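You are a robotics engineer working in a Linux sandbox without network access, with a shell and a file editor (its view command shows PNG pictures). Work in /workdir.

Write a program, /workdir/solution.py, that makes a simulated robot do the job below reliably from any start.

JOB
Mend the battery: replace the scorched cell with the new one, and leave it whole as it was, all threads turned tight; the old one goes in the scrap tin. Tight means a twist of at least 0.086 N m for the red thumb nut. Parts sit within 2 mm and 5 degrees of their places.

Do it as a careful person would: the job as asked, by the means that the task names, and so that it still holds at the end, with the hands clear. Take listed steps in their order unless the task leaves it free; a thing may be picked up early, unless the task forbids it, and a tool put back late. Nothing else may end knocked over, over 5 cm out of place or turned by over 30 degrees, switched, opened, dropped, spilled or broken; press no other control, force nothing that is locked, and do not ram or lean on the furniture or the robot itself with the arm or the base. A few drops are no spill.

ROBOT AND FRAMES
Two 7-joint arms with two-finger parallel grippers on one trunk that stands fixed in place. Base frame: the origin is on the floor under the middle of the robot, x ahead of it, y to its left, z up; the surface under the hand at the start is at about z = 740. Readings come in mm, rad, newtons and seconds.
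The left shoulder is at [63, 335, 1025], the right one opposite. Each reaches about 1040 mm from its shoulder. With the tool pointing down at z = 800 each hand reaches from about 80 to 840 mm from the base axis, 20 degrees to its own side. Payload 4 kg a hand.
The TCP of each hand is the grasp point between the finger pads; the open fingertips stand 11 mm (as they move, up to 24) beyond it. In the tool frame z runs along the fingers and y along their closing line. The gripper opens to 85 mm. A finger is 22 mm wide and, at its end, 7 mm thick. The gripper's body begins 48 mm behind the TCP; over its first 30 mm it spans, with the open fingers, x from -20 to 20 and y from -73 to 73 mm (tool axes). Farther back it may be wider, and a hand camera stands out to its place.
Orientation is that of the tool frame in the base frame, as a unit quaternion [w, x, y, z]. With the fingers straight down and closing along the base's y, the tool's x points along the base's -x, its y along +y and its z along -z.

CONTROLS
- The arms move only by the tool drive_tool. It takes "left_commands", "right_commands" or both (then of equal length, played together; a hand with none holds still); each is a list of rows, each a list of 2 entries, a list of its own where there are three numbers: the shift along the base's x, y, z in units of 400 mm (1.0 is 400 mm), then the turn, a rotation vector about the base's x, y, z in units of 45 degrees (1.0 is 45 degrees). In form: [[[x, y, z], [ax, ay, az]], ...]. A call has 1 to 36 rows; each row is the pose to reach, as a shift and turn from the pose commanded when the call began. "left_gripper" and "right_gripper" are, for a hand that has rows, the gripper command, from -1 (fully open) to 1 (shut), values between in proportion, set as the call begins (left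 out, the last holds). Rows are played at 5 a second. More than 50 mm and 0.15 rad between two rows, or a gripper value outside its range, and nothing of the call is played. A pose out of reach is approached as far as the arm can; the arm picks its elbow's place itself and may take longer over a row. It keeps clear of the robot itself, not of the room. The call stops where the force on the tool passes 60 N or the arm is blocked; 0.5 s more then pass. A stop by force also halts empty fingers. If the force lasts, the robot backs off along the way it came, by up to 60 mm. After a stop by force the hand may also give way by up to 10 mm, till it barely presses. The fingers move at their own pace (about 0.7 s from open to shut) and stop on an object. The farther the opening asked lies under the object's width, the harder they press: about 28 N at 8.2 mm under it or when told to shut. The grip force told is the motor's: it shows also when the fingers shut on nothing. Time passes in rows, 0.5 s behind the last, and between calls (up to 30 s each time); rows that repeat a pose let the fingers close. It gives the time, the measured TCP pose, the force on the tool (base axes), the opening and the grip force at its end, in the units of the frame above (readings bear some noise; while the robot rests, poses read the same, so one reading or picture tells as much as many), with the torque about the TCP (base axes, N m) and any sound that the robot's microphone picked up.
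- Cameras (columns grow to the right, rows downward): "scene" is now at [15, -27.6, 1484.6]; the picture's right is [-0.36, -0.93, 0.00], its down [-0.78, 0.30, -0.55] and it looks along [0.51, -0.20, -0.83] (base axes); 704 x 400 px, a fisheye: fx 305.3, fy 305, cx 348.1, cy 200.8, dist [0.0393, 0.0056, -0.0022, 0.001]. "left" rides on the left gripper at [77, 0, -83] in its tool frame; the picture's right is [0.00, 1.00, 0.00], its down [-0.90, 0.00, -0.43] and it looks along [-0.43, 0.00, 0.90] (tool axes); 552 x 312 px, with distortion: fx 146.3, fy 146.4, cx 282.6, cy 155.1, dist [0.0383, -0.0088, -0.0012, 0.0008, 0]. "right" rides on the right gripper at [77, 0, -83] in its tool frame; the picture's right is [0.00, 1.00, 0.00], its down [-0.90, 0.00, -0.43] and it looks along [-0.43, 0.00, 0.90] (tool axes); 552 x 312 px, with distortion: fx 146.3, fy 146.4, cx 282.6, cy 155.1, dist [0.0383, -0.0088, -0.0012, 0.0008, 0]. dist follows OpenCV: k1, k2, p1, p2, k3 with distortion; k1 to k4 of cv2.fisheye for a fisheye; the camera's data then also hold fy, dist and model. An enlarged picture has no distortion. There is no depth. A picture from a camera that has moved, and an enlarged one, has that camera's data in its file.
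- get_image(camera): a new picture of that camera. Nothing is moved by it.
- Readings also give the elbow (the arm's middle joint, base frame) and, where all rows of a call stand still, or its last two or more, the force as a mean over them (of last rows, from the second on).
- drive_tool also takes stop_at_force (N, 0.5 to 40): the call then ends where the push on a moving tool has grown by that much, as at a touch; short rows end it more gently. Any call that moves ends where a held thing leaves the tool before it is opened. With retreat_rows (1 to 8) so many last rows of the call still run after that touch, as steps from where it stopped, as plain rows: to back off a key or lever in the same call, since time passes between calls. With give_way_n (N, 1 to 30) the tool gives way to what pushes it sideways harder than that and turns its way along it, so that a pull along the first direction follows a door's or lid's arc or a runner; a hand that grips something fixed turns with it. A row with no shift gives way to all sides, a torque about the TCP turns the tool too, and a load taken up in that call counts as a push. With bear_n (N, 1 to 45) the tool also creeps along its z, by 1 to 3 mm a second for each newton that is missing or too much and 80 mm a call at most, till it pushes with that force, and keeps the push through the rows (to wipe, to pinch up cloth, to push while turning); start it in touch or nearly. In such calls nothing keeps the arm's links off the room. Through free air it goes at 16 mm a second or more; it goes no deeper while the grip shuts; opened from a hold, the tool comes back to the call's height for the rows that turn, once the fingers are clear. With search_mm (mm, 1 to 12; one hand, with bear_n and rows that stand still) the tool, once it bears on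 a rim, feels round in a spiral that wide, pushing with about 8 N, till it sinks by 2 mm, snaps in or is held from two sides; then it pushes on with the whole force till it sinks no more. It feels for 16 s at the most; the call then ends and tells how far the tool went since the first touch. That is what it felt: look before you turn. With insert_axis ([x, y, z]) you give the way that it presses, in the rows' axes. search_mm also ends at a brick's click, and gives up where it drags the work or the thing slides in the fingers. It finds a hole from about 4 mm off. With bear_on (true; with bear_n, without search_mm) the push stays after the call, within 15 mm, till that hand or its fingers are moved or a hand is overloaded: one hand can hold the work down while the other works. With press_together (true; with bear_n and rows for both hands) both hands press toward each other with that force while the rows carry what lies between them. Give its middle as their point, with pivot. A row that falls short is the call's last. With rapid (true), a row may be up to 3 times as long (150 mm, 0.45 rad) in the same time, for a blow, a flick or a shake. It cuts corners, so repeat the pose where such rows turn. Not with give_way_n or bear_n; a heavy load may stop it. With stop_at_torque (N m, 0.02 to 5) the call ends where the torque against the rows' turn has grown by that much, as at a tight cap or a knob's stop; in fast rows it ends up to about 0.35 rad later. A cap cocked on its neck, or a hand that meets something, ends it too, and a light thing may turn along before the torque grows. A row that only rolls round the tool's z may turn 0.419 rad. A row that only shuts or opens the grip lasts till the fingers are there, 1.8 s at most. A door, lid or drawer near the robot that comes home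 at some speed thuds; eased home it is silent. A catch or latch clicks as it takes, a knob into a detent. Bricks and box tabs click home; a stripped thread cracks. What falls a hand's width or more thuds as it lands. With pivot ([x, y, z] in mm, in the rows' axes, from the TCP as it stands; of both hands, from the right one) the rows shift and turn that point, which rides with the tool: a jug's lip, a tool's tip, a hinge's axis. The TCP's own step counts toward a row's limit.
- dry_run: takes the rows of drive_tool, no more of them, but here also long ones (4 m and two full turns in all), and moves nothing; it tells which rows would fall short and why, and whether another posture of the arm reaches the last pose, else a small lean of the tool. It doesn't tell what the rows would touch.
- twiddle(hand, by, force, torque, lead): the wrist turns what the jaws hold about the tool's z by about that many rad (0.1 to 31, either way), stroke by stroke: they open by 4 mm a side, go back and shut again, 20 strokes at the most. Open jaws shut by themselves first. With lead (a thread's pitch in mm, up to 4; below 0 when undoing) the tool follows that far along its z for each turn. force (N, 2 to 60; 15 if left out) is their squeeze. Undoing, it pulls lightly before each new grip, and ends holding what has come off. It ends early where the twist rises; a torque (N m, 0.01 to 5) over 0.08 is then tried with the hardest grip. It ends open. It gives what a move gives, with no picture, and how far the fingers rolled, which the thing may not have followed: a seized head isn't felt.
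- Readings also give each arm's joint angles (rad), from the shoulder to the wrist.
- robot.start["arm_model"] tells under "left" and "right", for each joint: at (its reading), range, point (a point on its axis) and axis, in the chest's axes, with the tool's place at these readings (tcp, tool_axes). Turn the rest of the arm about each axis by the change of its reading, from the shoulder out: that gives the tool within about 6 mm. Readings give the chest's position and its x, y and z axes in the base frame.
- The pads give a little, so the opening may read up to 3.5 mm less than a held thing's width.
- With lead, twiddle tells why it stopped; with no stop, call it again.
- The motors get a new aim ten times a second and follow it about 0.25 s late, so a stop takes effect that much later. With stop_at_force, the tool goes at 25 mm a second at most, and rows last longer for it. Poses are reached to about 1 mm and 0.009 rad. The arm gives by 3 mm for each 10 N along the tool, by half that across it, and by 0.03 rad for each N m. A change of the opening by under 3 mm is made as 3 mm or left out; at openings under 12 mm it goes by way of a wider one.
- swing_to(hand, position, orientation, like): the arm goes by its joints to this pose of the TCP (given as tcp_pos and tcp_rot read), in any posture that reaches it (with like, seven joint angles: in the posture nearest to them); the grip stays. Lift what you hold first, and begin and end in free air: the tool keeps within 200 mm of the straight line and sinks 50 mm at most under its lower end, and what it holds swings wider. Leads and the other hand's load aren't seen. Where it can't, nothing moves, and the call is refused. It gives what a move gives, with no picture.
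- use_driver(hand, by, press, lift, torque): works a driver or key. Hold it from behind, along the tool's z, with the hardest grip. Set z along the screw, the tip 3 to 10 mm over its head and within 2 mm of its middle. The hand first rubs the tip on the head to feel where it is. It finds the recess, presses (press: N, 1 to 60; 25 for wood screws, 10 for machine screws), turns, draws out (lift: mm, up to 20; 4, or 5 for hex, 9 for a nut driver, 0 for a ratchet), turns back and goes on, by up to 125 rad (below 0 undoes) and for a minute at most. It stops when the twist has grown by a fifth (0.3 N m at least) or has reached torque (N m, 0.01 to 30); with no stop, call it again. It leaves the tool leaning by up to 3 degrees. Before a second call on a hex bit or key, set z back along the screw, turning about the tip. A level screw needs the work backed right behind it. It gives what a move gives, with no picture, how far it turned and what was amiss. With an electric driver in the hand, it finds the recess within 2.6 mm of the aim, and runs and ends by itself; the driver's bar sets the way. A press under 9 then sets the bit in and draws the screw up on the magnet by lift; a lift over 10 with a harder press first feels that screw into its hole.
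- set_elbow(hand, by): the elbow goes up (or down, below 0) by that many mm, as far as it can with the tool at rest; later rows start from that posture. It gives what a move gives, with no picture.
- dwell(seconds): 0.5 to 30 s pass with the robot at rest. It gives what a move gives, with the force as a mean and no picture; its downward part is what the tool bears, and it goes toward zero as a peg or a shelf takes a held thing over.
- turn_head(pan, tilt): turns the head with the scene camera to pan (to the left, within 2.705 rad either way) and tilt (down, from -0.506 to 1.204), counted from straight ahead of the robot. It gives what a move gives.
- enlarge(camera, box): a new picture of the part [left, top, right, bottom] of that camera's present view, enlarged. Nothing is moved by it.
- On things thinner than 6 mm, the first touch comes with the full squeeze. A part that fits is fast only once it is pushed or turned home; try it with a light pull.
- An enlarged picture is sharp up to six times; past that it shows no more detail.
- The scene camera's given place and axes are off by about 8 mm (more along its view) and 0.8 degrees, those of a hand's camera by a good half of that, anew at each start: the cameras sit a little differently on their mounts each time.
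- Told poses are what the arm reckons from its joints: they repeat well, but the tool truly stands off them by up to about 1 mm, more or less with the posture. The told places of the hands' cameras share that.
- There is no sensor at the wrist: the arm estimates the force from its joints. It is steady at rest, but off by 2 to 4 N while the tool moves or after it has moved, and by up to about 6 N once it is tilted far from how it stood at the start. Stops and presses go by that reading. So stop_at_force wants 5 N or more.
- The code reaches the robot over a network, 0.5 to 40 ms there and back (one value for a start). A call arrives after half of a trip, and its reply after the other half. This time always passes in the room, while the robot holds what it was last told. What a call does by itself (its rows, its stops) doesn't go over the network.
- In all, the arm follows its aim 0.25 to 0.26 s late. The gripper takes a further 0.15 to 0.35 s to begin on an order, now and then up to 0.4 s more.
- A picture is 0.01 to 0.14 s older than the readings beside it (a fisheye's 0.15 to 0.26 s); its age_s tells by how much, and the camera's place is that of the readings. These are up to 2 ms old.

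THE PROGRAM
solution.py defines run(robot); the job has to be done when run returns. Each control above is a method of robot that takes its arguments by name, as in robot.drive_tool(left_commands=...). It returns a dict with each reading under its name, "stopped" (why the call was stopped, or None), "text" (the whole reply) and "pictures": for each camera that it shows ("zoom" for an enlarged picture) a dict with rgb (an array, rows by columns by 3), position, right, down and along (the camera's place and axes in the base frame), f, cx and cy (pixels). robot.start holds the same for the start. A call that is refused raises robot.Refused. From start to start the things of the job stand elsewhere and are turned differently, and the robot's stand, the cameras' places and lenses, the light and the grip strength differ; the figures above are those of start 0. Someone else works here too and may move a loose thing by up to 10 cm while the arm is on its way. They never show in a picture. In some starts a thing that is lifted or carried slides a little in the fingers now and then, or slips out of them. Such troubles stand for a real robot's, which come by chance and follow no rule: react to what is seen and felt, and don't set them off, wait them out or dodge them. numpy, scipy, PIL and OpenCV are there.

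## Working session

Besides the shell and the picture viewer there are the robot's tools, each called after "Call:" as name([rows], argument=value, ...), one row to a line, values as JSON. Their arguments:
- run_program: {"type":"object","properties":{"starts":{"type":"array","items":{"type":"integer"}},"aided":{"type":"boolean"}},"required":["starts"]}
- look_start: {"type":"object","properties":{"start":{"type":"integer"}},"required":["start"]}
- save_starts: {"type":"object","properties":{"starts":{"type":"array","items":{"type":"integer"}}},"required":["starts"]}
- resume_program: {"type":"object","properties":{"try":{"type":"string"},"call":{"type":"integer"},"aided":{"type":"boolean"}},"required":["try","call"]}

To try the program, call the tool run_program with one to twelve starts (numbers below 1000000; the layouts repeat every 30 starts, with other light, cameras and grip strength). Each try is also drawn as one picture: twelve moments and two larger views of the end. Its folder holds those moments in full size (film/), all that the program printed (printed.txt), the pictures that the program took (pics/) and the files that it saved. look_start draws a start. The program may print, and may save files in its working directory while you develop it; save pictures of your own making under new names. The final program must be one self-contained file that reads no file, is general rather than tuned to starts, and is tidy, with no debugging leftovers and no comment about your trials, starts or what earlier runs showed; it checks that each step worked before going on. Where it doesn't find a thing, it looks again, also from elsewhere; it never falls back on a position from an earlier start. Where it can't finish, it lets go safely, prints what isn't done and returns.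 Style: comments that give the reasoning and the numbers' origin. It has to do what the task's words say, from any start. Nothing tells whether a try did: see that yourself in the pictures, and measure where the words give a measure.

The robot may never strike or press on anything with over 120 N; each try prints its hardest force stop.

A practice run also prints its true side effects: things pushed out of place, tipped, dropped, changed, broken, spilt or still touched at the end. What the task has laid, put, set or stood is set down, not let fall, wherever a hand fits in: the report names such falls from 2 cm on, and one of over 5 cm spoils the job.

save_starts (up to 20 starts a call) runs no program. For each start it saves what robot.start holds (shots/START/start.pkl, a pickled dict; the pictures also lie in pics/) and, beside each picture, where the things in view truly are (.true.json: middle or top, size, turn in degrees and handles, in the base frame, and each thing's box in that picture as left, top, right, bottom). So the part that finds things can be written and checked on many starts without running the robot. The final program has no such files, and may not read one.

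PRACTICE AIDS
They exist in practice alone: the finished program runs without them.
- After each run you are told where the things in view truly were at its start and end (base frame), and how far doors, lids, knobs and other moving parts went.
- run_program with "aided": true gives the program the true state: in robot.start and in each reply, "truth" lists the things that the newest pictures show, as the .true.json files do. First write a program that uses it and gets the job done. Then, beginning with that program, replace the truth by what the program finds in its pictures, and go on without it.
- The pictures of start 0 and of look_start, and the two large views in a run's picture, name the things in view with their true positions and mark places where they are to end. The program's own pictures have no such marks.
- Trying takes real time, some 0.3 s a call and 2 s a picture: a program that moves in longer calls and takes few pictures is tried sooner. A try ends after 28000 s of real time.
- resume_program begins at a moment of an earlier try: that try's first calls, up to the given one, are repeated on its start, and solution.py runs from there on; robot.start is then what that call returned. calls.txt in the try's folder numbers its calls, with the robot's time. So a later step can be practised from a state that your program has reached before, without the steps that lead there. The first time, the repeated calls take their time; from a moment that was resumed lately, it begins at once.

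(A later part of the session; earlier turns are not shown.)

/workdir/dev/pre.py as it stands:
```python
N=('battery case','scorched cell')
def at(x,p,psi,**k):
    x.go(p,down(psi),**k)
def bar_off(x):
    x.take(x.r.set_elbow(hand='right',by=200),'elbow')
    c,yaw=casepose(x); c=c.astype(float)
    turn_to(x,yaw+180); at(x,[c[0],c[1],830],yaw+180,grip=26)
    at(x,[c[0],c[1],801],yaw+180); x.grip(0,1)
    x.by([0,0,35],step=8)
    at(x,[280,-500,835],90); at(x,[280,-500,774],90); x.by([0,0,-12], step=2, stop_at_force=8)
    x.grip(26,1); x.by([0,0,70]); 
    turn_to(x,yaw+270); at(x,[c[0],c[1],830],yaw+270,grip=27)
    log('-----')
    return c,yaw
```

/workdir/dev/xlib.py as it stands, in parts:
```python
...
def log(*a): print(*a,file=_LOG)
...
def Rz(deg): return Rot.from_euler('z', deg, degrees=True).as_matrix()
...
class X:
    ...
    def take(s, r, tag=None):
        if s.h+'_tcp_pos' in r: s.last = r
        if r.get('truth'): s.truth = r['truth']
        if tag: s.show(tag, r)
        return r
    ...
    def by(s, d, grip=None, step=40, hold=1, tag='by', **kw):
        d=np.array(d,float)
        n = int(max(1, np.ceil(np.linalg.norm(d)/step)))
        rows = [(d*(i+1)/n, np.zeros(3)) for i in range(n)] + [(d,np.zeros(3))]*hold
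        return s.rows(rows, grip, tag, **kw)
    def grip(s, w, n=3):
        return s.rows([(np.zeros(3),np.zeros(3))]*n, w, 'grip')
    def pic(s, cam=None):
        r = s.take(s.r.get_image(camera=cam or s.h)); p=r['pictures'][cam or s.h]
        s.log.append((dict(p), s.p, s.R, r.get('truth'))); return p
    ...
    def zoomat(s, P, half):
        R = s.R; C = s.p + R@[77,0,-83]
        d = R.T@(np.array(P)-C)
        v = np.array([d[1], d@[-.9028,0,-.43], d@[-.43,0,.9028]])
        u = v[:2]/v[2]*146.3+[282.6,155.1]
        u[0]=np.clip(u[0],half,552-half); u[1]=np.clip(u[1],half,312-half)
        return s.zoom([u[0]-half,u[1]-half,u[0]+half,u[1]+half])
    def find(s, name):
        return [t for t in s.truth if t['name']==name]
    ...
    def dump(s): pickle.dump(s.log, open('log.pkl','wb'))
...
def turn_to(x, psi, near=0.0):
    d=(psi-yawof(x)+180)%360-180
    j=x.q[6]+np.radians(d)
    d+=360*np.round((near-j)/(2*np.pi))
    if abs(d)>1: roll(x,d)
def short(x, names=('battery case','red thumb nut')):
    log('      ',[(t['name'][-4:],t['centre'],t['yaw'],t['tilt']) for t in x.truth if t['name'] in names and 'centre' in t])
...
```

```bash
cd /workdir && cat dev/kin.py dev/m.py dev/mont.py dev/topview.py
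```

```text
class Kin:
    def __init__(s, m, chest):
        s.at=np.array(m['at']); s.pt=np.array(m['point'])+chest; s.ax=np.array(m['axis']); s.ax/=np.linalg.norm(s.ax,axis=1)[:,None]
        s.tcp=np.array(m['tcp'])+chest; s.R0=np.array(m['tool_axes']).T; s.lim=np.array(m['range'])
    def fk(s,q):
        R=np.eye(3); t=np.zeros(3); P=[];A=[]
        for i in range(7):
            P.append(R@s.pt[i]+t); A.append(R@s.ax[i])
            Ri=Rot.from_rotvec(s.ax[i]*(q[i]-s.at[i])).as_matrix()
            t=t+R@(s.pt[i]-Ri@s.pt[i]); R=R@Ri
        return R@s.tcp+t, R@s.R0, np.array(P), np.array(A)
    def ik(s,p,R,q0,q3=0.0,w5=0.0):
        from scipy.optimize import least_squares
        def f(q):
            t,Rt,P,A=s.fk(q)
            return np.r_[(p-t), 300*Rot.from_matrix(R@Rt.T).as_rotvec(), q[2]-q3, w5*q[4]]
        r=least_squares(f,np.clip(q0,s.lim[:,0]+.01,s.lim[:,1]-.01),bounds=(s.lim[:,0],s.lim[:,1]))
        return r.x if np.abs(r.fun[:6]).max()<1 else None
def tilted(phi, tilt):
    h=np.array([np.cos(np.radians(phi)),np.sin(np.radians(phi)),0]); t=np.radians(tilt)
    z=-h*np.sin(t)-np.array([0,0,np.cos(t)]); xx=-h*np.cos(t)+np.array([0,0,np.sin(t)])
    return np.stack([xx,np.cross(z,xx),z],1)
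def reach(w): return 11+np.sqrt(57.15**2-(w/2-5)**2)-43.1
def run(robot):
    log('arm_model' in robot.start)
    x = X(robot); x.v=False
    c,yaw=bar_off(x); c[0]=415.7
    a=Rz(yaw)@[1,0,0]; b=Rz(yaw)@[0,1,0]
    at(x,[c[0],c[1],880],yaw+270)
    L=X(robot,'left'); L.last=x.last
    K=Kin(AM['left'],np.array([0,0,1024.7]))
    phi=yaw+180+15; R=tilted(phi,55); w=2*(40.5/np.cos(np.radians(15))-3.7)
    tip=c-50*a; tip[2]=783
    p=tip+R@[11,0,-reach(w)]
    back=-R[:,2]*60+[0,0,40]
    q=K.ik(p+back,R,[1,1,0,1.3,0,0,0],w5=0.6); log(q)
    L.swing(p+back,R,q)
    L.go(p+[0,0,12],R,grip=w)
    x.last=L.last; x.pic(); x.zoomat(c,70)
    L.by([0,0,-16],step=2,stop_at_force=8)
    L.by([0,0,-4]); L.take(robot.dwell(seconds=0.5),'dwell')
    x.last=L.last; x.zoomat(c,70); short(x,N); x.pic('left')
    robot.turn_head(pan=-0.75,tilt=0.85)
    at(x,[c[0],c[1],820],yaw+270,step=20,stop_at_force=10)
    at(x,[c[0],c[1],784],yaw+270,step=10,stop_at_force=10); x.grip(0,1)
    x.zoom([290,140,410,260],'scene')
    for i in range(10):
        r=x.by([0,0,1.5]); log('   left',r['left_wrist_force'],r['left_tcp_pos']); x.pic(); short(x,N)
        cell=x.find('scorched cell')[0]; case=x.find('battery case')[0]
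        if cell['centre'][2]-case['centre'][2]>-2: break
    x.by([0,0,10]); x.zoomat(c,50); short(x,N)
    x.by([0,0,40]); x.zoomat(c,50); short(x,N)
    L.last=x.last; L.by([0,0,20]); L.by(back); x.last=L.last
    tin=[t for t in x.find('scrap tin')][0]; tp=tin.get('top',tin.get('centre'))
    at(x,[tp[0],tp[1],830],yaw+270); turn_to(x,tin['yaw']+180); at(x,[tp[0],tp[1],792],tin['yaw']+180)
    x.by([0,0,-20], step=2, stop_at_force=6); x.grip(27,1); x.by([0,0,60]); x.zoomat(tp,70); short(x,N)
    at(x,[c[0],c[1],840],yawof(x)); turn_to(x,yaw+270); at(x,[c[0],c[1],820],yaw+270,grip=60); x.zoomat(c,60); x.zoomat(c+Rz(yaw)@[0,-33,-7],20)
    at(x,[c[0],c[1],840],yaw+270); turn_to(x,yaw+180); at(x,np.r_[(c-60*a)[:2],820],yaw+180); x.zoomat(c,40); x.by([0,0,30])
    x.dump()
import sys, cv2, numpy as np
# usage: mont.py out cols cell files...
out, cols, cell = sys.argv[1], int(sys.argv[2]), int(sys.argv[3])
ims=[]
for f in sys.argv[4:]:
    im=cv2.imread(f); s=cell/max(im.shape[:2]); im=cv2.resize(im,None,fx=s,fy=s,interpolation=cv2.INTER_AREA if s<1 else cv2.INTER_CUBIC)
    cv2.putText(im,'/'.join(f.split('/')[1::2])[-28:],(3,14),cv2.FONT_HERSHEY_SIMPLEX,0.45,(0,255,255),1); ims.append(im)
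H=max(i.shape[0] for i in ims)
ims=[cv2.copyMakeBorder(i,0,H-i.shape[0],0,cell-i.shape[1],0) for i in ims]
while len(ims)%cols: ims.append(np.zeros_like(ims[0]))
cv2.imwrite(out,np.vstack([np.hstack(ims[i:i+cols]) for i in range(0,len(ims),cols)]))
import pickle, numpy as np, cv2, sys
def project(p, P):
    d = P - p['position']
    v = np.stack([d@p['right'], d@p['down'], d@p['along']], -1)
    if p.get('model')=='fisheye':
        r=np.hypot(v[...,0],v[...,1]); th=np.arctan2(r,v[...,2]); k=p['dist']
        td=th*(1+k[0]*th**2+k[1]*th**4+k[2]*th**6+k[3]*th**8)
        return np.stack([p['f']*td*v[...,0]/r+p['cx'], p['fy']*td*v[...,1]/r+p['cy']],-1)
    x=v[...,0]/v[...,2]; y=v[...,1]/v[...,2]
    if p.get('model')=='radial':
        k=p['dist']; r2=x*x+y*y; s=1+k[0]*r2+k[1]*r2**2+k[4]*r2**3
        x,y=x*s+2*k[2]*x*y+k[3]*(r2+2*x*x), y*s+k[2]*(r2+2*y*y)+2*k[3]*x*y
    return np.stack([p['f']*x+p['cx'], p.get('fy',p['f'])*y+p['cy']],-1)
def top(p,z,x0=200,x1=900,y0=-900,y1=-100,s=2.0):
    X,Y=np.meshgrid(np.arange(x1,x0,-s),np.arange(y1,y0,-s),indexing='ij')
    u=project(p,np.stack([X,Y,np.full_like(X,z)],-1)).astype(np.float32)
    im=cv2.remap(np.ascontiguousarray(p['rgb'][:,:,::-1]),u[...,0],u[...,1],cv2.INTER_CUBIC)
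    for y in range(y0,y1,100): cv2.line(im,(int((y1-y)/s),0),(int((y1-y)/s),8),(0,255,255)); cv2.putText(im,str(y),(int((y1-y)/s)-14,20),0,0.35,(0,255,255))
    for x in range(x0,x1,100): cv2.line(im,(0,int((x1-x)/s)),(8,int((x1-x)/s)),(0,255,255)); cv2.putText(im,str(x),(10,int((x1-x)/s)),0,0.35,(0,255,255))
    return im
if __name__=='__main__':
    S=[1,2,3,6,8,9,11,17,18,22,23,27,5,7,26]
    ims=[]
    for s in S:
        im=top(pickle.load(open(f'shots/{s}/start.pkl','rb'))['pictures']['scene'],742.); cv2.putText(im,str(s),(50,50),0,0.7,(0,0,255),2); ims.append(im)
    cv2.imwrite('v/a.png',np.vstack([np.hstack(ims[i:i+5]) for i in range(0,15,5)]))
```

```bash
cd /workdir && ls runs/008_start2/pics | head -80; ls runs/011_start2/pics; ls runs/008_start26/pics | wc -l; python3 -c "
import pickle
s=pickle.load(open('shots/3/start.pkl','rb'))
print(s.keys()); print({k:(v if k!='rgb' else v.shape) for k,v in s['pictures']['right'].items()}); print(s['arm_model']['right'])
"; cat shots/3/*scene*.true.json shots/3/pics/*scene*.true.json 2>/dev/null | head -c 3500
```

```text
000_left.json
000_left.png
000_right.json
000_right.png
000_scene.json
000_scene.png
001_right.json
001_right.png
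002_right.json
002_right.png
005_right.json
005_right.png
016_right.json
016_right.png
022_right.json
022_right.png
028_right.json
028_right.png
035_right.json
035_right.png
041_right.json
041_right.png
047_right.json
047_right.png
053_right.json
053_right.png
059_right.json
059_right.png
065_right.json
065_right.png
069_right.json
069_right.png
073_right.json
073_right.png
077_right.json
077_right.png
081_zoom.json
081_zoom.png
089_right.json
089_right.png
099_right.json
099_right.png
105_right.json
105_right.png
111_right.json
111_right.png
117_right.json
117_right.png
123_right.json
123_right.png
128_right.json
128_right.png
134_right.json
134_right.png
140_right.json
140_right.png
145_right.json
145_right.png
149_right.json
149_right.png
153_right.json
153_right.png
157_right.json
157_right.png
160_zoom.json
160_zoom.png
168_right.json
168_right.png
172_zoom.json
172_zoom.png
173_zoom.json
173_zoom.png
176_zoom.json
176_zoom.png
179_right.json
179_right.png
180_zoom.json
180_zoom.png
190_right.json
190_right.png
198_zoom.json
198_zoom.png
200_right.json
200_right.png
217_right.json
217_right.png
218_zoom.json
218_zoom.png
222_zoom.json
222_zoom.png
223_left.json
223_left.png
229_zoom.json
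229_zoom.png
231_right.json
231_right.png
233_right.json
233_right.png
235_right.json
235_right.png
237_right.json
237_right.png
239_right.json
239_right.png
241_zoom.json
241_zoom.png
243_zoom.json
243_zoom.png
253_zoom.json
253_zoom.png
257_zoom.json
257_zoom.png
258_zoom.json
258_zoom.png
262_zoom.json
262_zoom.png
84
dict_keys(['stopped', 'text', 'time', 'left_tcp_pos', 'left_tcp_rot', 'left_wrist_force', 'left_torque', 'left_grip_width', 'left_grip_force', 'left_joint angles', 'left_elbow', 'right_tcp_pos', 'right_tcp_rot', 'right_wrist_force', 'right_torque', 'right_grip_width', 'right_grip_force', 'right_joint angles', 'right_elbow', 'chest position', 'chest axes', 'head pan, tilt', 'pictures', 'arm_model'])
{'position': array([ 385.4, -593.2, 1142.1]), 'right': array([-9.e-04,  1.e+00, -2.e-04]), 'down': array([9.028e-01, 9.000e-04, 4.300e-01]), 'along': array([ 4.300e-01,  2.000e-04, -9.028e-01]), 'f': 146.3, 'cx': 282.6, 'cy': 155.1, 'fy': 146.4, 'dist': array([ 0.0383, -0.0088, -0.0012,  0.0008,  0.    ]), 'model': 'radial', 'age_s': 0.027, 'rgb': (312, 552, 3)}
{'at': [-0.23387, 0.44, 0.56688, 1.30376, -0.23178, 1.46293, -2.35934], 'range': [[-3.05433, 3.05433], [-2.19911, 2.19911], [-3.05433, 3.05433], [0.03491, 2.53073], [-3.05433, 3.05433], [-2.04204, 2.04204], [-3.05433, 3.05433]], 'point': [[60.0, -330.0, -128.4], [58.8, -335.2, 0.0], [144.4, -362.2, 190.3], [235.9, -378.4, 379.2], [387.2, -519.9, 355.3], [462.0, -594.0, 343.9], [462.1, -593.9, 176.4]], 'axis': [[0.0, 0.0, 1.0], [0.2317, 0.9728, 0.0], [-0.4143, 0.0987, -0.9048], [0.6681, 0.7081, -0.2287], [-0.7055, 0.7005, 0.1078], [0.7046, 0.7096, -0.0003], [0.0003, 0.0001, 1.0]], 'slides': [False, False, False, False, False, False, False], 'tcp': [462.1, -593.9, 34.4], 'tool_axes': [[-1.0, -0.0005, 0.0003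], [-0.0005, 1.0, -0.0001], [-0.0003, -0.0001, -1.0]]}
{"time_s": 0.0, "things": [{"name": "battery case", "centre": [462.0, -510.0, 772.0], "size": [150.0, 84.0, 44.0], "yaw": -86.0, "tilt": 0, "foot_top_z": [750.0, 794.0], "box": [390, 88, 446, 116]}, {"name": "battery case lid", "centre": [462.0, -510.0, 797.0], "size": [150.0, 84.0, 28.0], "yaw": -86.0, "tilt": 0, "foot_top_z": [783.0, 811.0], "box": [390, 70, 447, 110]}, {"name": "cell", "centre": [527.0, -358.0, 759.0], "size": [18.0, 65.0, 18.0], "yaw": -127.0, "tilt": 0, "foot_top_z": [750.0, 768.0], "box": [360, 87, 369, 107]}, {"name": "red thumb nut", "centre": [457.0, -448.0, 793.0], "size": [22.0, 22.0, 12.0], "yaw": -86.0, "tilt": 0, "foot_top_z": [787.0, 799.0], "box": [399, 90, 407, 98]}, {"name": "red thumb nut", "centre": [466.0, -571.0, 793.0], "size": [22.0, 22.0, 12.0], "yaw": -86.0, "tilt": 0, "foot_top_z": [787.0, 799.0]}, {"name": "scrap tin", "top": [583.0, -601.0, 754.0], "size": [94.0, 54.0], "yaw": 115.0}, {"name": "label", "centre": [575.0, -240.0, 816.0], "size": [88.0, 44.0, 0.0], "yaw": -90.0, "tilt": 0, "foot_top_z": [815.0, 816.0], "box": [304, 78, 338, 99]}, {"name": "mailer right outer wall", "centre": [475.0, -120.0, 741.0], "moves": "turns", "axis": [-1.0, 0.0, 0.0], "pivot": [475.0, -88.0, 741.0], "now": -0.0, "shut_open": [90.0, 0.0], "box": [281, 125, 319, 163]}, {"name": "mailer right front ear", "centre": [388.0, -110.0, 741.0], "handles": [[392.0, -129.0, 741.0]], "moves": "turns", "axis": [-1.0, 0.0, 0.0], "pivot": [386.0, -85.0, 741.0], "now": -0.0, "shut_open": [90.0, 0.0], "box": [297, 158, 320, 182]}, {"name": "mailer right wall top", "centre": [475.0, -155.0, 741.0], "moves": "turns", "axis": [-1.0, 0.0, 0.0], "pivot": [475.0, -151.0, 741.0], "now": 0.0, "shut_open": [90.0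, 0.0], "box": [301, 125, 320, 154]}, {"name": "mailer", "centre": [475.0, 0.0, 741.0], "size": [176.0, 113.0, 3.0], "yaw": -90.0, "tilt": 0, "foot_top_z": [740.0, 743.0], "box": [226, 133, 297, 192]}, {"name": "mailer right inner wall", "centre": [475.0, -189.0, 741.0], "handles": [[475.0, -212.0, 741.0]], "moves": "turns", "axis": [-1.0, 0.0, 0.0], "pivot": [475.0, -158.0, 741.0], "now": 0.0, "shut_open": [90.0, 0.0], "box": [304, 117, 339, 152]}, {"name": "scrap tin", "centre": [583.0, -601.0, 761.0], "size": [100.0, 60.0, 22.0], "yaw": 115.0, "tilt": 0, "foot_top_z": [750.0, 772.0], "box": [403, 48, 434, 76]}, {"name": "mailer front wall", "centre": [387.0, 0.0, 741.0], "moves": "turns", "axis": [0.0, 1.0, 0.0], "pivot": [418.0, 0.0, 741.0], "now": 0.0, "shut_open": [90.0, 0.0], "box": [240, 164, 305, 210]}, {"name": "mailer right back ear", "centre": [562.0, -110.0, 741.0], "handles": [[558.0, -129.0, 741.0]], "moves": "turns", "axis": [-1.0, 0.0, 0.0], "pivot": [564.0, -85.0, 741.0], "now": 0.0, "shut_open": [90.0, 0.0], "box": [274, 116, 297, 133]}, {"name": "green kit board", "centre": [522.0, -506.0, 748.0], "size": [360.0, 300.0, 16.0], "yaw": -92.0, "tilt": 0, "foot_top_z": [740.0, 756.0], "box": [333, 42, 478, 143]}]}
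```

View /workdir/start0/pics/000_scene.png

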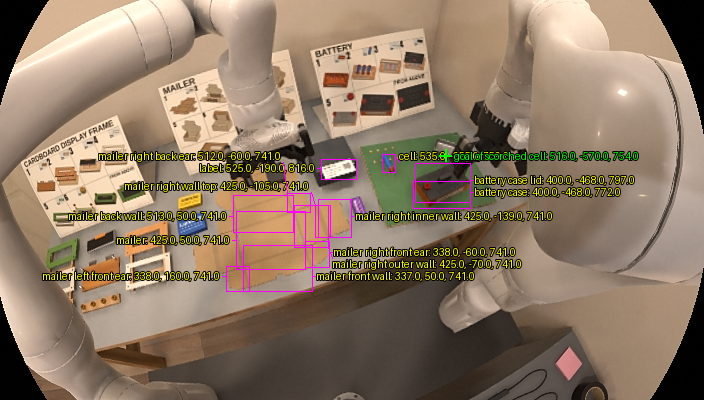

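```bash
cd /workdir && tail -5 runs/011_start2/calls.txt | cut -c1-200; tail -30 runs/011_start2/log.txt | cut -c1-260; python3 - <<'E'
import pickle
L=pickle.load(open('runs/011_start2/log.pkl','rb'))
for t in L[-3][3]: print({k:v for k,v in t.items() if k!='box'})
E
python3 dev/mont.py v/a.png 2 700 runs/011_start2/pics/{253,257,258,262}_zoom.png
```

```text
226 375.9 s drive_tool
227 377.6 s drive_tool
228 378.7 s drive_tool
229 378.7 s enlarge
230 379.6 s drive_tool
       [('case', [416.0, -406.0, 772.0], -96.0, 0), ('cell', [416.0, -406.0, 765.0], -96.0, 0)]
[by] t=355.8 p=[415.4, -406.2, 786.2] yaw=174.0 z=[-0.33  0.25] F=[0.7, -1.9, -6.3] T=[0.06, -0.03, 0.06] w=18.4 gf=28.2 j7=0.545  
   left [-2.6, 4.5, 8.0] [420.9, -352.1, 800.4]
       [('case', [416.0, -406.0, 772.0], -96.0, 0), ('cell', [416.0, -406.0, 767.0], -96.0, 0)]
[by] t=356.7 p=[415.4, -406.3, 787.1] yaw=174.0 z=[-0.33  0.25] F=[0.1, -1.8, -6.4] T=[0.14, -0.11, 0.05] w=18.4 gf=28.3 j7=0.543  
   left [-2.7, 4.6, 8.0] [420.9, -352.1, 800.5]
       [('case', [416.0, -406.0, 772.0], -96.0, 0), ('cell', [416.0, -406.0, 768.0], -96.0, 0)]
[by] t=357.8 p=[415.7, -406.1, 791.4] yaw=174.0 z=[-0.33  0.25] F=[0.3, -1.1, 2.6] T=[0.1, 0.2, -0.14] w=18.4 gf=27.9 j7=0.534  ['heard: pop']
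   left [-2.4, 4.1, 7.6] [420.9, -352.2, 800.5]
       [('case', [416.0, -406.0, 772.0], -96.0, 0), ('cell', [416.0, -406.0, 772.0], -96.0, 0)]
[by] t=358.7 p=[415.3, -406.0, 800.6] yaw=174.0 z=[-0.21  0.36] F=[-0.9, -1.0, 0.3] T=[0.09, -0.18, -0.03] w=18.4 gf=27.9 j7=0.518  
       [('case', [416.0, -406.0, 772.0], -96.0, 0), ('cell', [416.0, -405.0, 782.0], -96.0, 0)]
[by] t=359.6 p=[415.3, -406.3, 841.7] yaw=174.0 z=[-0.21  0.36] F=[1.2, -1.8, 0.5] T=[0.16, 0.11, -0.01] w=18.4 gf=27.8 j7=0.469  
       [('case', [416.0, -406.0, 772.0], -96.0, 0), ('cell', [416.0, -406.0, 823.0], -96.0, 0)]
[by] t=360.5 p=[420.9, -350.9, 812.4] yaw=99.1 z=[  7.49 -46.25] F=[-1.1, -1.1, -1.8] T=[-0.25, -0.04, 0.11] w=76.4 gf=0.0 q=[0.85, 1.021, -0.134, 1.515, 0.927, -0.41, -0.49] el=[299.9, 64.1, 1245.1]  ["left joints allow a turn about the tool's z of: [5.236, -
[by] t=361.8 p=[412.4, -302.7, 887.3] yaw=99.0 z=[  7.38 -46.33] F=[-2.2, -0.8, -0.9] T=[-0.11, -0.15, 0.12] w=76.4 gf=0.0 q=[0.763, 0.822, -0.194, 1.679, 1.038, -0.38, -0.572] el=[286.0, 122.0, 1312.0]  ["left joints allow a turn about the tool's z of: [5.934
[go] t=363.9 p=[411.2, -619.5, 829.5] yaw=174.0 z=[ 0.11 -0.01] F=[-0.4, -0.1, 2.1] T=[0.0, -0.21, 0.22] w=18.4 gf=27.8 j7=0.929  
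[roll] t=365.2 p=[411.7, -618.7, 830.1] yaw=105.8 z=[-0.21 -0.27] F=[-0.6, -0.3, 0.9] T=[-0.09, -0.07, 0.06] w=18.4 gf=28.3 j7=0.278  
[go] t=366.1 p=[410.7, -618.9, 791.5] yaw=105.8 z=[0.32 0.04] F=[0.0, -2.2, 0.7] T=[0.23, 0.03, 0.2] w=18.4 gf=28.3 j7=0.332  
[by] t=368.1 p=[411.2, -619.3, 782.5] yaw=105.8 z=[0.32 0.04] F=[0.3, -0.6, 1.8] T=[0.13, 0.27, 0.02] w=18.4 gf=27.9 j7=0.346 stopped in row 7 (right hand): the force on the tool changed by as much as was asked; the  
[grip] t=369.2 p=[411.2, -619.2, 782.4] yaw=105.8 z=[0.16 0.02] F=[0.7, -0.3, 0.9] T=[0.09, 0.24, 0.01] w=26.8 gf=0.0 j7=0.346  
[by] t=370.3 p=[410.6, -619.1, 842.4] yaw=105.8 z=[0.32 0.04] F=[0.8, -0.3, 0.7] T=[-0.01, -0.02, -0.01] w=26.8 gf=0.1 j7=0.278  
       [('case', [416.0, -406.0, 772.0], -96.0, 0), ('cell', [397.0, -623.0, 763.0], 16.0, 92)]
[go] t=372.2 p=[415.7, -405.8, 839.5] yaw=105.8 z=[-0.23 -0.11] F=[-0.3, -0.2, 2.1] T=[0.13, -0.11, 0.04] w=26.8 gf=0.1 j7=-0.031  
[roll] t=373.5 p=[416.1, -405.5, 840.4] yaw=174.4 z=[-0.12 -0.11] F=[0.2, -0.5, 1.6] T=[0.05, -0.09, 0.06] w=26.8 gf=0.1 j7=0.553  
[go] t=374.9 p=[415.1, -406.5, 820.0] yaw=173.7 z=[-0.12 -0.11] F=[-1.0, -0.7, 2.5] T=[-0.1, -0.21, 0.01] w=60.0 gf=0.0 j7=0.59  
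[go] t=375.9 p=[415.9, -406.0, 839.5] yaw=173.8 z=[-0.01 -0.11] F=[0.4, -0.3, 0.5] T=[-0.17, -0.01, -0.11] w=60.0 gf=0.1 j7=0.546  
[roll] t=377.6 p=[415.9, -405.7, 839.4] yaw=83.8 z=[ 0.06 -0.41] F=[-2.7, 0.6, 2.4] T=[-0.27, -0.48, -0.08] w=60.0 gf=0.2 j7=-0.476  
[go] t=378.7 p=[421.6, -346.1, 820.0] yaw=84.4 z=[-0.08  0.08] F=[-1.2, 0.0, -0.2] T=[0.03, -0.19, 0.08] w=60.0 gf=0.0 j7=-0.574  
[by] t=379.6 p=[422.2, -346.7, 850.0] yaw=84.4 z=[0.01 0.16] F=[0.0, -0.7, 0.4] T=[0.0, -0.04, -0.08] w=60.0 gf=0.0 j7=-0.635  
{'name': 'battery case', 'centre': [416.0, -406.0, 772.0], 'size': [150.0, 84.0, 44.0], 'yaw': -96.0, 'tilt': 0, 'foot_top_z': [750.0, 794.0]}
{'name': 'white clamp bar', 'centre': [279.0, -499.0, 744.0], 'size': [138.0, 14.0, 8.0], 'yaw': -90.0, 'tilt': 0, 'foot_top_z': [740.0, 748.0]}
{'name': 'battery case lid', 'centre': [530.0, -539.0, 764.0], 'size': [150.0, 84.0, 28.0], 'yaw': -90.0, 'tilt': 0, 'foot_top_z': [750.0, 778.0]}
{'name': 'cell', 'centre': [419.0, -370.0, 765.0], 'size': [18.0, 65.0, 18.0], 'yaw': -96.0, 'tilt': 0, 'foot_top_z': [756.0, 774.0]}
{'name': 'cell', 'centre': [572.0, -406.0, 759.0], 'size': [18.0, 65.0, 18.0], 'yaw': -19.0, 'tilt': 11, 'foot_top_z': [748.0, 770.0]}
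{'name': 'cell', 'centre': [412.0, -442.0, 765.0], 'size': [18.0, 65.0, 18.0], 'yaw': -96.0, 'tilt': 0, 'foot_top_z': [756.0, 774.0]}
{'name': 'red thumb nut', 'centre': [330.0, -351.0, 756.0], 'size': [22.0, 22.0, 12.0], 'yaw': -110.0, 'tilt': 0, 'foot_top_z': [750.0, 762.0]}
{'name': 'red thumb nut', 'centre': [330.0, -392.0, 756.0], 'size': [22.0, 22.0, 12.0], 'yaw': -20.0, 'tilt': 0, 'foot_top_z': [750.0, 762.0]}
{'name': 'scorched cell', 'centre': [397.0, -623.0, 763.0], 'size': [18.0, 65.0, 18.0], 'yaw': 16.0, 'tilt': 92, 'foot_top_z': [754.0, 773.0]}
{'name': 'scrap tin', 'top': [411.0, -619.0, 754.0], 'size': [94.0, 54.0], 'yaw': -74.0}
{'name': 'green kit board', 'centre': [439.0, -479.0, 748.0], 'size': [360.0, 300.0, 16.0], 'yaw': -91.0, 'tilt': 0, 'foot_top_z': [740.0, 756.0]}
{'name': 'label', 'centre': [475.0, -190.0, 816.0], 'size': [88.0, 44.0, 0.0], 'yaw': -90.0, 'tilt': 0, 'foot_top_z': [815.0, 816.0]}
{'name': 'microcontroller', 'centre': [375.0, -212.0, 748.0], 'size': [62.0, 30.0, 16.0], 'yaw': -4.0, 'tilt': 0, 'foot_top_z': [740.0, 756.0]}
{'name': 'label feeder', 'centre': [536.0, -190.0, 777.0], 'size': [120.0, 118.0, 75.0], 'yaw': -90.0, 'tilt': 0, 'foot_top_z': [740.0, 815.0]}
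{'name': 'scrap tin', 'centre': [411.0, -619.0, 761.0], 'size': [100.0, 60.0, 22.0], 'yaw': -74.0, 'tilt': 0, 'foot_top_z': [750.0, 772.0]}
{'name': 'mailer right inner wall', 'centre': [375.0, -139.0, 741.0], 'handles': [[375.0, -162.0, 741.0]], 'moves': 'turns', 'axis': [-1.0, 0.0, 0.0], 'pivot': [375.0, -108.0, 741.0], 'now': 0.0, 'shut_open': [90.0, 0.0]}
```

View /workdir/v/a.png

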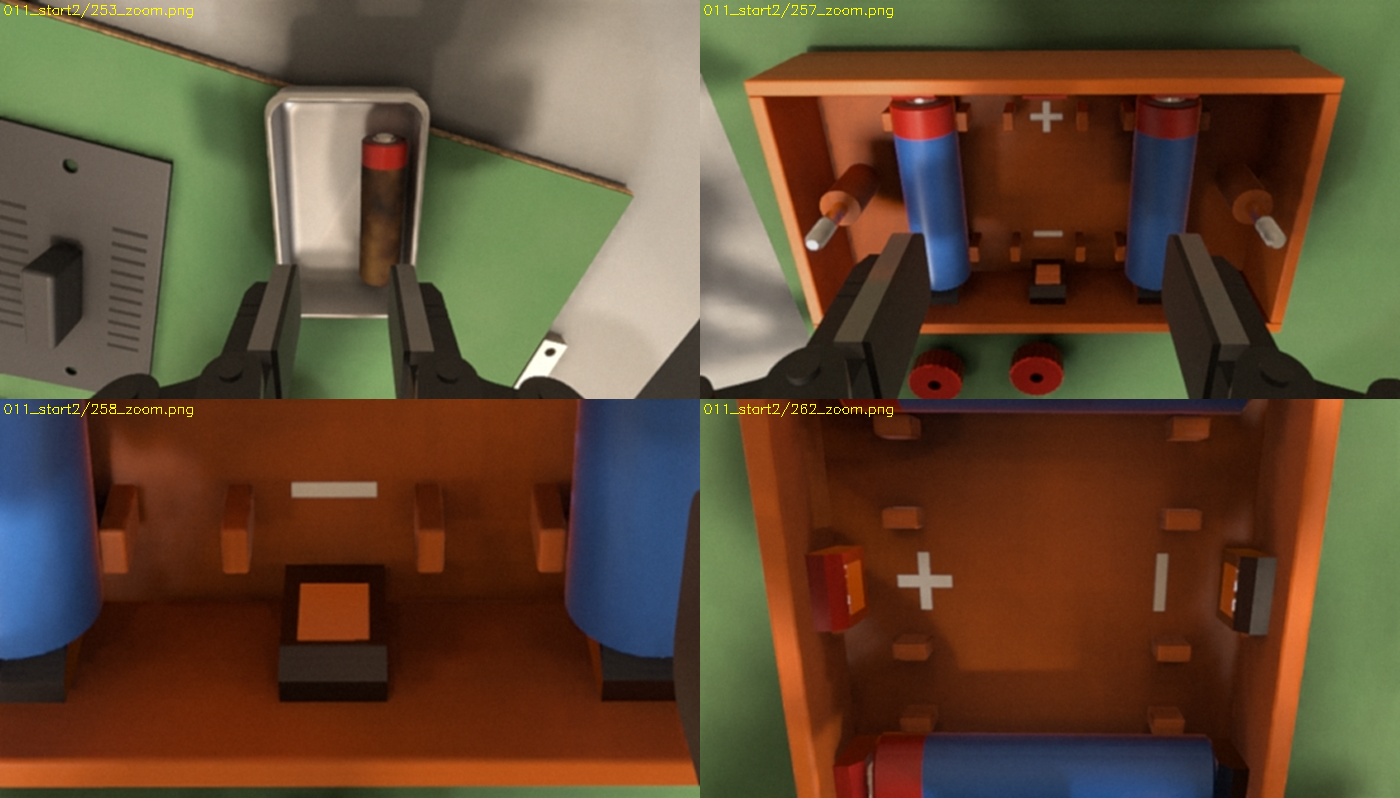

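```bash
cd /workdir && cat > dev/m.py <<'E'
def T(x,name): return [t for t in x.find(name) if 'centre' in t]
def run(robot):
    x = X(robot); x.v=False
    x.take(robot.set_elbow(hand='right',by=200),'elbow')
    at(x,[470,-406,930],90); x.pic()
    c=np.array(T(x,'battery case')[0]['centre'],float); yaw=T(x,'battery case')[0]['yaw']
    a=Rz(yaw)@[1,0,0]; b=Rz(yaw)@[0,1,0]
    n=[t for t in T(x,'cell') if t['centre'][2]<762][0]; log(n)
    p=np.array(n['centre'],float); psi=n['yaw']+270
    at(x,[p[0],p[1],850],90); turn_to(x,psi); at(x,[p[0],p[1],830],psi,grip=45); x.zoomat(p,50)
    x.v=True
    at(x,[p[0],p[1],778],psi,step=15,stop_at_force=10); x.zoomat(p,50); x.grip(0,1); x.by([0,0,15]); x.zoomat(x.p-[0,0,19],50); x.by([0,0,40])
    x.v=False
    at(x,[c[0],c[1],833],psi); turn_to(x,yaw+270); at(x,[c[0],c[1],815],yaw+270); x.zoomat(c,70); short(x,('cell','battery case'))
    at(x,[c[0],c[1],800],yaw+270,step=5); x.zoomat(c,60)
    for i in range(12):
        r=x.by([0,0,-2]); 
        if r['right_wrist_force'][2]>22: break
    x.zoomat(c,60); short(x,('cell','battery case'))
    x.grip(27,1); x.by([0,0,40]); x.zoomat(c,60); short(x,('cell','battery case'))
    x.grip(0,1); at(x,[c[0],c[1],803],yaw+270,step=10); x.by([0,0,-16],step=2,stop_at_force=20); x.by([0,0,30]); x.zoomat(c,60); short(x,('cell','battery case'))
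    # bar
    at(x,[300,-480,850],90); x.pic(); bar=T(x,'white clamp bar')[0]; p=np.array(bar['centre'],float); psi=bar['yaw']+180
    at(x,[p[0],p[1],800],psi,grip=30); x.zoomat(p,80); at(x,[p[0],p[1],p[2]+22],psi,step=10); x.grip(0,1); x.by([0,0,70]); x.zoomat(x.p-[0,0,22],90)
    at(x,[c[0],c[1],840],yaw+180); x.pic(); c=np.array(T(x,'battery case')[0]['centre'],float); yaw=T(x,'battery case')[0]['yaw']
    at(x,[c[0],c[1],824],yaw+180,step=5); x.zoomat(c,100); short(x,('white clamp bar','battery case'))
    x.zoomat(c+a*62+[0,0,22],20);x.zoomat(c-a*62+[0,0,22],20)
    x.by([0,0,-26],step=2,stop_at_force=8); x.zoomat(c,100); short(x,('white clamp bar','battery case'))
    x.dump()
E
cat dev/xlib.py dev/pre.py dev/kin.py dev/m.py > solution.py
```

```text
(no output)
```

Call:
resume_program(try="011_start2", call=230, aided=true)

```text
start 2: the program ran to its end; ended at 434 s after 56 calls; force stops 0; side effects: pack cell is still touched; picture: runs/012_start2/film.png
truly, at the start (base frame, mm): battery case middle [418.0, -406.0, 772.0], turned -102.0 degrees; battery case lid middle [418.0, -406.0, 797.0], turned -102.0 degrees; cell middle [573.0, -406.0, 759.0], turned -19.0 degrees; red thumb nut middle [431.0, -345.0, 793.0], turned -102.0 degrees; red thumb nut middle [405.0, -466.0, 793.0], turned -102.0 degrees; scrap tin top [411.0, -618.0, 754.0], turned -74.0 degrees; scrap tin middle [411.0, -618.0, 761.0], turned -74.0 degrees; green kit board middle [439.0, -479.0, 748.0], turned -91.0 degrees; label middle [475.0, -190.0, 816.0], turned -90.0 degrees; mailer right lid wing middle [550.0, -50.0, 741.0], turned to 0.0 degrees (shut 90.0, open 0.0); label feeder middle [536.0, -190.0, 777.0], turned -90.0 degrees; mailer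 right back ear middle [462.0, -60.0, 741.0], turned to 0.0 degrees (shut 90.0, open 0.0); mailer lid middle [549.0, 50.0, 741.0], turned to -0.0 degrees (shut 90.0, open 0.0); mailer back wall middle [463.0, 50.0, 741.0], turned to -0.0 degrees (shut 90.0, open 0.0); mailer tuck flap middle [632.0, 50.0, 741.0], turned to -0.0 degrees (shut 90.0, open 0.0); mailer leaflet middle [786.0, 50.0, 873.0], turned -90.0 degrees
truly, at the end (base frame, mm): battery case middle [416.0, -406.0, 772.0], turned -96.0 degrees; white clamp bar middle [279.0, -499.0, 744.0], turned -90.0 degrees; battery case lid middle [530.0, -539.0, 764.0], turned -90.0 degrees; cell middle [419.0, -370.0, 765.0], turned -96.0 degrees; cell middle [416.0, -406.0, 765.0], turned -96.0 degrees; cell middle [412.0, -442.0, 765.0], turned -96.0 degrees; red thumb nut middle [330.0, -351.0, 756.0], turned -110.0 degrees; red thumb nut middle [330.0, -392.0, 756.0], turned -20.0 degrees; scorched cell middle [397.0, -623.0, 763.0], turned 16.0 degrees; scrap tin top [411.0, -619.0, 754.0], turned -74.0 degrees; green kit board middle [439.0, -479.0, 748.0], turned -91.0 degrees; label middle [475.0, -190.0, 816.0], turned -90.0 degrees; microcontroller middle [375.0, -212.0, 748.0], turned -4.0 degrees; label feeder middle [536.0, -190.0, 777.0], turned -90.0 degrees; scrap tin middle [411.0, -619.0, 761.0], turned -74.0 degrees; mailer right inner wall middle [375.0, -139.0, 741.0], turned to 0.0 degrees (shut 90.0, open 0.0)
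truly, parts that move: mailer right lid wing turns from 90 (shut) to 0 (open) degrees: 0 at the start, 0 to 0 on the way, 0 at the end; mailer right back ear turns from 90 (shut) to 0 (open) degrees: 0 at the start, 0 to 0 on the way, 0 at the end; mailer lid turns from 90 (shut) to 0 (open) degrees: -0 at the start, -0 to -0 on the way, -0 at the end; mailer back wall turns from 90 (shut) to 0 (open) degrees: -0 at the start, -0 to -0 on the way, -0 at the end; mailer tuck flap turns from 90 (shut) to 0 (open) degrees: -0 at the start, -0 to -0 on the way, -0 at the end; mailer right inner wall turns from 90 (shut) to 0 (open) degrees: 0 at the start, 0 to 0 on the way, 0 at the end; mailer right wall top turns from 90 (shut) to 0 (open) degrees: 0 at the start, 0 to 0 on the way, 0 at the end
```

```bash
cd /workdir && cut -c1-330 runs/012_start2/log.txt; ls runs/012_start2/pics/*.png | tail -22
```

```text
[elbow] t=382.3 p=[422.3, -347.1, 850.0] yaw=84.4 z=[-0.07  0.25] F=[0.5, 0.6, 2.5] T=[-0.13, 0.08, 0.02] w=60.0 gf=0.1 j7=-1.372  ['right hand out of reach, approached as far as the arm can: row 1']
[go] t=383.6 p=[469.7, -405.5, 930.3] yaw=89.8 z=[-0.   -0.16] F=[-0.4, 0.5, 0.4] T=[-0.18, -0.06, 0.06] w=60.0 gf=0.1 j7=-1.222  
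{'name': 'cell', 'centre': [572.0, -406.0, 759.0], 'size': [18.0, 65.0, 18.0], 'yaw': -19.0, 'tilt': 11, 'foot_top_z': [748.0, 770.0]}
[go] t=385.1 p=[572.7, -406.4, 849.2] yaw=89.8 z=[0.24 0.08] F=[-2.7, -0.2, 0.9] T=[-0.07, -0.4, -0.06] w=60.0 gf=0.1 j7=-1.206  
[roll] t=387.8 p=[572.9, -405.5, 850.1] yaw=-108.6 z=[ 0.2  -0.28] F=[1.0, -0.3, 2.7] T=[-0.05, -0.01, -0.01] w=60.0 gf=0.1 j7=0.724  
[go] t=389.2 p=[571.7, -406.5, 829.5] yaw=-109.1 z=[-0.45  0.24] F=[-1.5, -1.7, 2.9] T=[0.21, -0.24, 0.07] w=44.8 gf=0.0 j7=0.716  
[go] t=392.0 p=[571.8, -405.2, 777.8] yaw=-109.0 z=[-0.09 -0.07] F=[-0.5, 0.6, 2.9] T=[-0.12, 0.06, 0.09] w=44.8 gf=0.1 q=[-0.656, 1.052, -0.962, 1.562, 0.96, 1.058, 0.665] el=[342.0, -558.0, 1237.9]  
[grip] t=393.8 p=[572.1, -405.6, 780.0] yaw=-109.1 z=[ 0.17 -0.44] F=[-1.8, 0.9, 3.6] T=[-0.11, -0.19, -0.11] w=18.0 gf=28.1 q=[-0.656, 1.047, -0.962, 1.566, 0.962, 1.056, 0.66] el=[342.2, -557.0, 1239.9]  
[by] t=394.7 p=[571.6, -405.7, 792.7] yaw=-109.0 z=[ 0.17 -0.44] F=[1.2, -1.2, 1.7] T=[0.06, 0.2, -0.05] w=18.0 gf=27.7 q=[-0.67, 1.037, -0.995, 1.562, 0.962, 1.087, 0.66] el=[337.0, -559.8, 1243.9]  
[by] t=395.7 p=[572.1, -405.4, 833.9] yaw=-109.1 z=[ 0.32 -0.05] F=[0.3, 0.4, 0.1] T=[-0.18, 0.02, 0.08] w=18.0 gf=28.3 q=[-0.684, 0.976, -1.033, 1.531, 0.895, 1.155, 0.705] el=[322.1, -555.0, 1265.1]  
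[go] t=397.3 p=[415.4, -406.4, 832.6] yaw=-109.0 z=[-0.19 -0.13] F=[1.7, -0.7, -0.1] T=[0.03, 0.38, -0.06] w=18.0 gf=27.9 j7=0.545  
[roll] t=398.7 p=[415.5, -406.3, 832.8] yaw=173.8 z=[-0.33  0.25] F=[0.7, -0.9, -0.5] T=[0.01, 0.08, 0.13] w=18.0 gf=27.9 j7=-0.031  
[go] t=399.6 p=[415.6, -406.2, 814.4] yaw=173.9 z=[ 0.1  -0.23] F=[-0.4, 0.1, 1.3] T=[-0.16, -0.03, 0.02] w=18.0 gf=28.0 j7=-0.054  
       [('case', [416.0, -406.0, 772.0], -96.0, 0), ('cell', [419.0, -370.0, 765.0], -96.0, 0), ('cell', [415.0, -406.0, 793.0], -96.0, 12), ('cell', [412.0, -442.0, 765.0], -96.0, 0)]
[go] t=400.9 p=[416.7, -405.9, 800.3] yaw=174.3 z=[0.35 0.21] F=[-0.7, 0.9, 0.3] T=[-0.31, -0.11, -0.01] w=18.0 gf=28.5 j7=-0.049  
[by] t=401.8 p=[416.8, -405.7, 797.8] yaw=174.3 z=[0.35 0.21] F=[0.2, -0.6, 2.4] T=[0.07, 0.07, 0.07] w=18.0 gf=28.2 j7=-0.051  
[by] t=402.7 p=[416.7, -405.8, 795.9] yaw=174.3 z=[0.35 0.21] F=[-0.7, -0.4, 1.9] T=[-0.09, -0.14, -0.06] w=18.0 gf=27.6 j7=-0.051  
[by] t=403.6 p=[416.7, -406.0, 794.1] yaw=174.3 z=[0.46 0.09] F=[-1.5, 0.7, 1.1] T=[-0.27, -0.29, -0.02] w=18.0 gf=28.0 j7=-0.052  
[by] t=404.5 p=[416.7, -406.3, 792.9] yaw=174.3 z=[0.47 0.21] F=[-1.4, -2.4, 5.1] T=[0.22, 0.04, -0.03] w=18.0 gf=27.9 j7=-0.054  
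[by] t=405.4 p=[416.8, -406.5, 792.3] yaw=174.3 z=[0.46 0.09] F=[-1.8, -1.6, 7.8] T=[0.1, 0.12, -0.17] w=18.0 gf=27.2 j7=-0.054  
[by] t=406.3 p=[416.6, -406.3, 791.1] yaw=174.3 z=[ 0.46 -0.02] F=[-1.6, 0.0, 10.5] T=[-0.07, 0.02, -0.06] w=18.0 gf=27.6 j7=-0.054  
[by] t=407.2 p=[416.5, -406.3, 788.8] yaw=174.3 z=[0.46 0.09] F=[0.5, -0.9, 7.1] T=[-0.06, 0.16, 0.04] w=18.0 gf=27.3 j7=-0.054  
[by] t=408.1 p=[416.7, -406.3, 787.0] yaw=174.3 z=[0.46 0.09] F=[-1.0, 0.0, 8.4] T=[-0.24, 0.02, 0.07] w=18.0 gf=28.0 j7=-0.056  ['heard: snap']
[by] t=409.0 p=[416.7, -406.6, 786.3] yaw=174.3 z=[0.35 0.1 ] F=[-1.6, -0.3, 11.5] T=[-0.23, 0.13, 0.05] w=18.0 gf=28.0 j7=-0.056  
[by] t=409.9 p=[416.8, -406.6, 786.1] yaw=174.3 z=[0.01 0.11] F=[-2.5, -0.2, 15.3] T=[-0.21, 0.22, 0.02] w=18.0 gf=27.9 j7=-0.058  
[by] t=410.9 p=[416.8, -406.6, 786.0] yaw=174.3 z=[ 0.11 -0.01] F=[-3.6, -0.1, 20.5] T=[-0.22, 0.21, 0.04] w=18.0 gf=27.6 j7=-0.058  
[by] t=411.8 p=[416.8, -406.5, 786.0] yaw=174.3 z=[ 0.34 -0.02] F=[-3.6, -1.2, 24.7] T=[-0.24, 0.17, 0.06] w=18.0 gf=27.4 j7=-0.059  
       [('case', [416.0, -406.0, 772.0], -96.0, 0), ('cell', [420.0, -370.0, 765.0], -96.0, 0), ('cell', [416.0, -406.0, 765.0], -96.0, 12), ('cell', [413.0, -442.0, 765.0], -96.0, 0)]
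[grip] t=413.3 p=[417.0, -406.9, 785.9] yaw=174.3 z=[0.23 0.1 ] F=[-1.0, -1.1, 2.3] T=[0.07, -0.13, -0.08] w=27.2 gf=0.1 j7=-0.054  
[by] t=414.2 p=[415.9, -405.7, 816.4] yaw=174.3 z=[0.23 0.1 ] F=[-0.7, -0.6, -0.6] T=[-0.14, -0.01, 0.06] w=27.2 gf=0.1 j7=-0.037  
       [('case', [416.0, -406.0, 772.0], -96.0, 0), ('cell', [419.0, -370.0, 765.0], -96.0, 0), ('cell', [416.0, -406.0, 765.0], -96.0, 12), ('cell', [412.0, -442.0, 765.0], -96.0, 0)]
[grip] t=415.5 p=[415.9, -405.7, 816.4] yaw=174.3 z=[0.23 0.1 ] F=[-0.6, -0.6, -0.6] T=[-0.15, 0.0, 0.05] w=0.0 gf=21.6 j7=-0.037  
[go] t=416.6 p=[416.4, -406.3, 802.3] yaw=174.3 z=[0.23 0.1 ] F=[0.3, 0.4, 1.6] T=[-0.12, 0.02, 0.25] w=0.0 gf=22.3 j7=-0.044  
[by] t=418.8 p=[417.0, -406.2, 797.8] yaw=174.0 z=[-0.01 -0.11] F=[0.3, 1.9, 4.2] T=[-0.28, 0.25, -0.02] w=0.0 gf=18.0 j7=-0.056 stopped in row 9 (right hand): the force on the tool changed by as much as was asked; the  
[by] t=419.7 p=[416.7, -406.3, 827.1] yaw=174.0 z=[ 0.11 -0.12] F=[0.1, -1.6, 1.5] T=[-0.01, 0.03, -0.01] w=0.0 gf=22.2 j7=-0.037  
       [('case', [416.0, -406.0, 772.0], -96.0, 0), ('cell', [419.0, -370.0, 765.0], -96.0, 0), ('cell', [416.0, -406.0, 765.0], -96.0, 12), ('cell', [412.0, -442.0, 765.0], -96.0, 0)]
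[go] t=422.6 p=[300.5, -480.4, 849.6] yaw=90.2 z=[-0.08 -0.08] F=[0.0, 0.4, 0.4] T=[-0.17, -0.07, -0.14] w=0.0 gf=21.9 j7=-0.853  
[go] t=423.8 p=[279.3, -498.6, 800.3] yaw=90.2 z=[-0.16 -0.  ] F=[0.1, 0.6, 1.3] T=[-0.21, -0.04, 0.06] w=30.0 gf=0.1 j7=-0.67  
[go] t=425.3 p=[281.4, -498.8, 772.2] yaw=89.8 z=[0.97 0.16] F=[2.1, 2.8, 18.3] T=[0.01, -0.6, 0.05] w=31.6 gf=3.2 j7=-0.611  
[grip] t=426.6 p=[285.1, -499.6, 772.3] yaw=90.0 z=[ 1.38 -0.24] F=[10.5, 2.4, 17.3] T=[-0.05, -0.37, -0.04] w=0.0 gf=22.3 j7=-0.611  
[by] t=427.7 p=[278.3, -499.0, 835.9] yaw=89.7 z=[0.08 0.08] F=[-0.4, 1.5, 1.5] T=[-0.37, -0.04, 0.05] w=0.0 gf=22.3 j7=-0.712  
[go] t=429.4 p=[416.1, -405.7, 840.5] yaw=84.0 z=[ 0.08 -0.09] F=[-0.2, 0.4, 1.0] T=[-0.18, 0.04, 0.08] w=0.0 gf=22.3 j7=-1.276  
[go] t=430.9 p=[416.3, -406.1, 823.5] yaw=84.0 z=[ 0.16 -0.01] F=[0.1, -1.2, 1.4] T=[0.04, 0.02, 0.18] w=0.0 gf=23.1 j7=-1.255  
       [('case', [416.0, -406.0, 772.0], -96.0, 0), (' bar', [279.0, -499.0, 744.0], -90.0, 0)]
[by] t=434.3 p=[416.0, -406.5, 798.0] yaw=84.0 z=[ 0.16 -0.01] F=[-0.2, 1.2, 1.6] T=[-0.26, 0.01, 0.05] w=0.0 gf=22.6 j7=-1.227  
       [('case', [416.0, -406.0, 772.0], -96.0, 0), (' bar', [279.0, -499.0, 744.0], -90.0, 0)]
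runs/012_start2/pics/267_right.png
runs/012_start2/pics/272_zoom.png
runs/012_start2/pics/274_zoom.png
runs/012_start2/pics/277_zoom.png
runs/012_start2/pics/282_zoom.png
runs/012_start2/pics/284_zoom.png
runs/012_start2/pics/298_zoom.png
runs/012_start2/pics/301_zoom.png
runs/012_start2/pics/306_zoom.png
runs/012_start2/pics/308_right.png
runs/012_start2/pics/310_zoom.png
runs/012_start2/pics/315_zoom.png
runs/012_start2/pics/317_right.png
runs/012_start2/pics/319_zoom.png
runs/012_start2/pics/320_zoom.png
runs/012_start2/pics/321_zoom.png
runs/012_start2/pics/323_zoom.png
```

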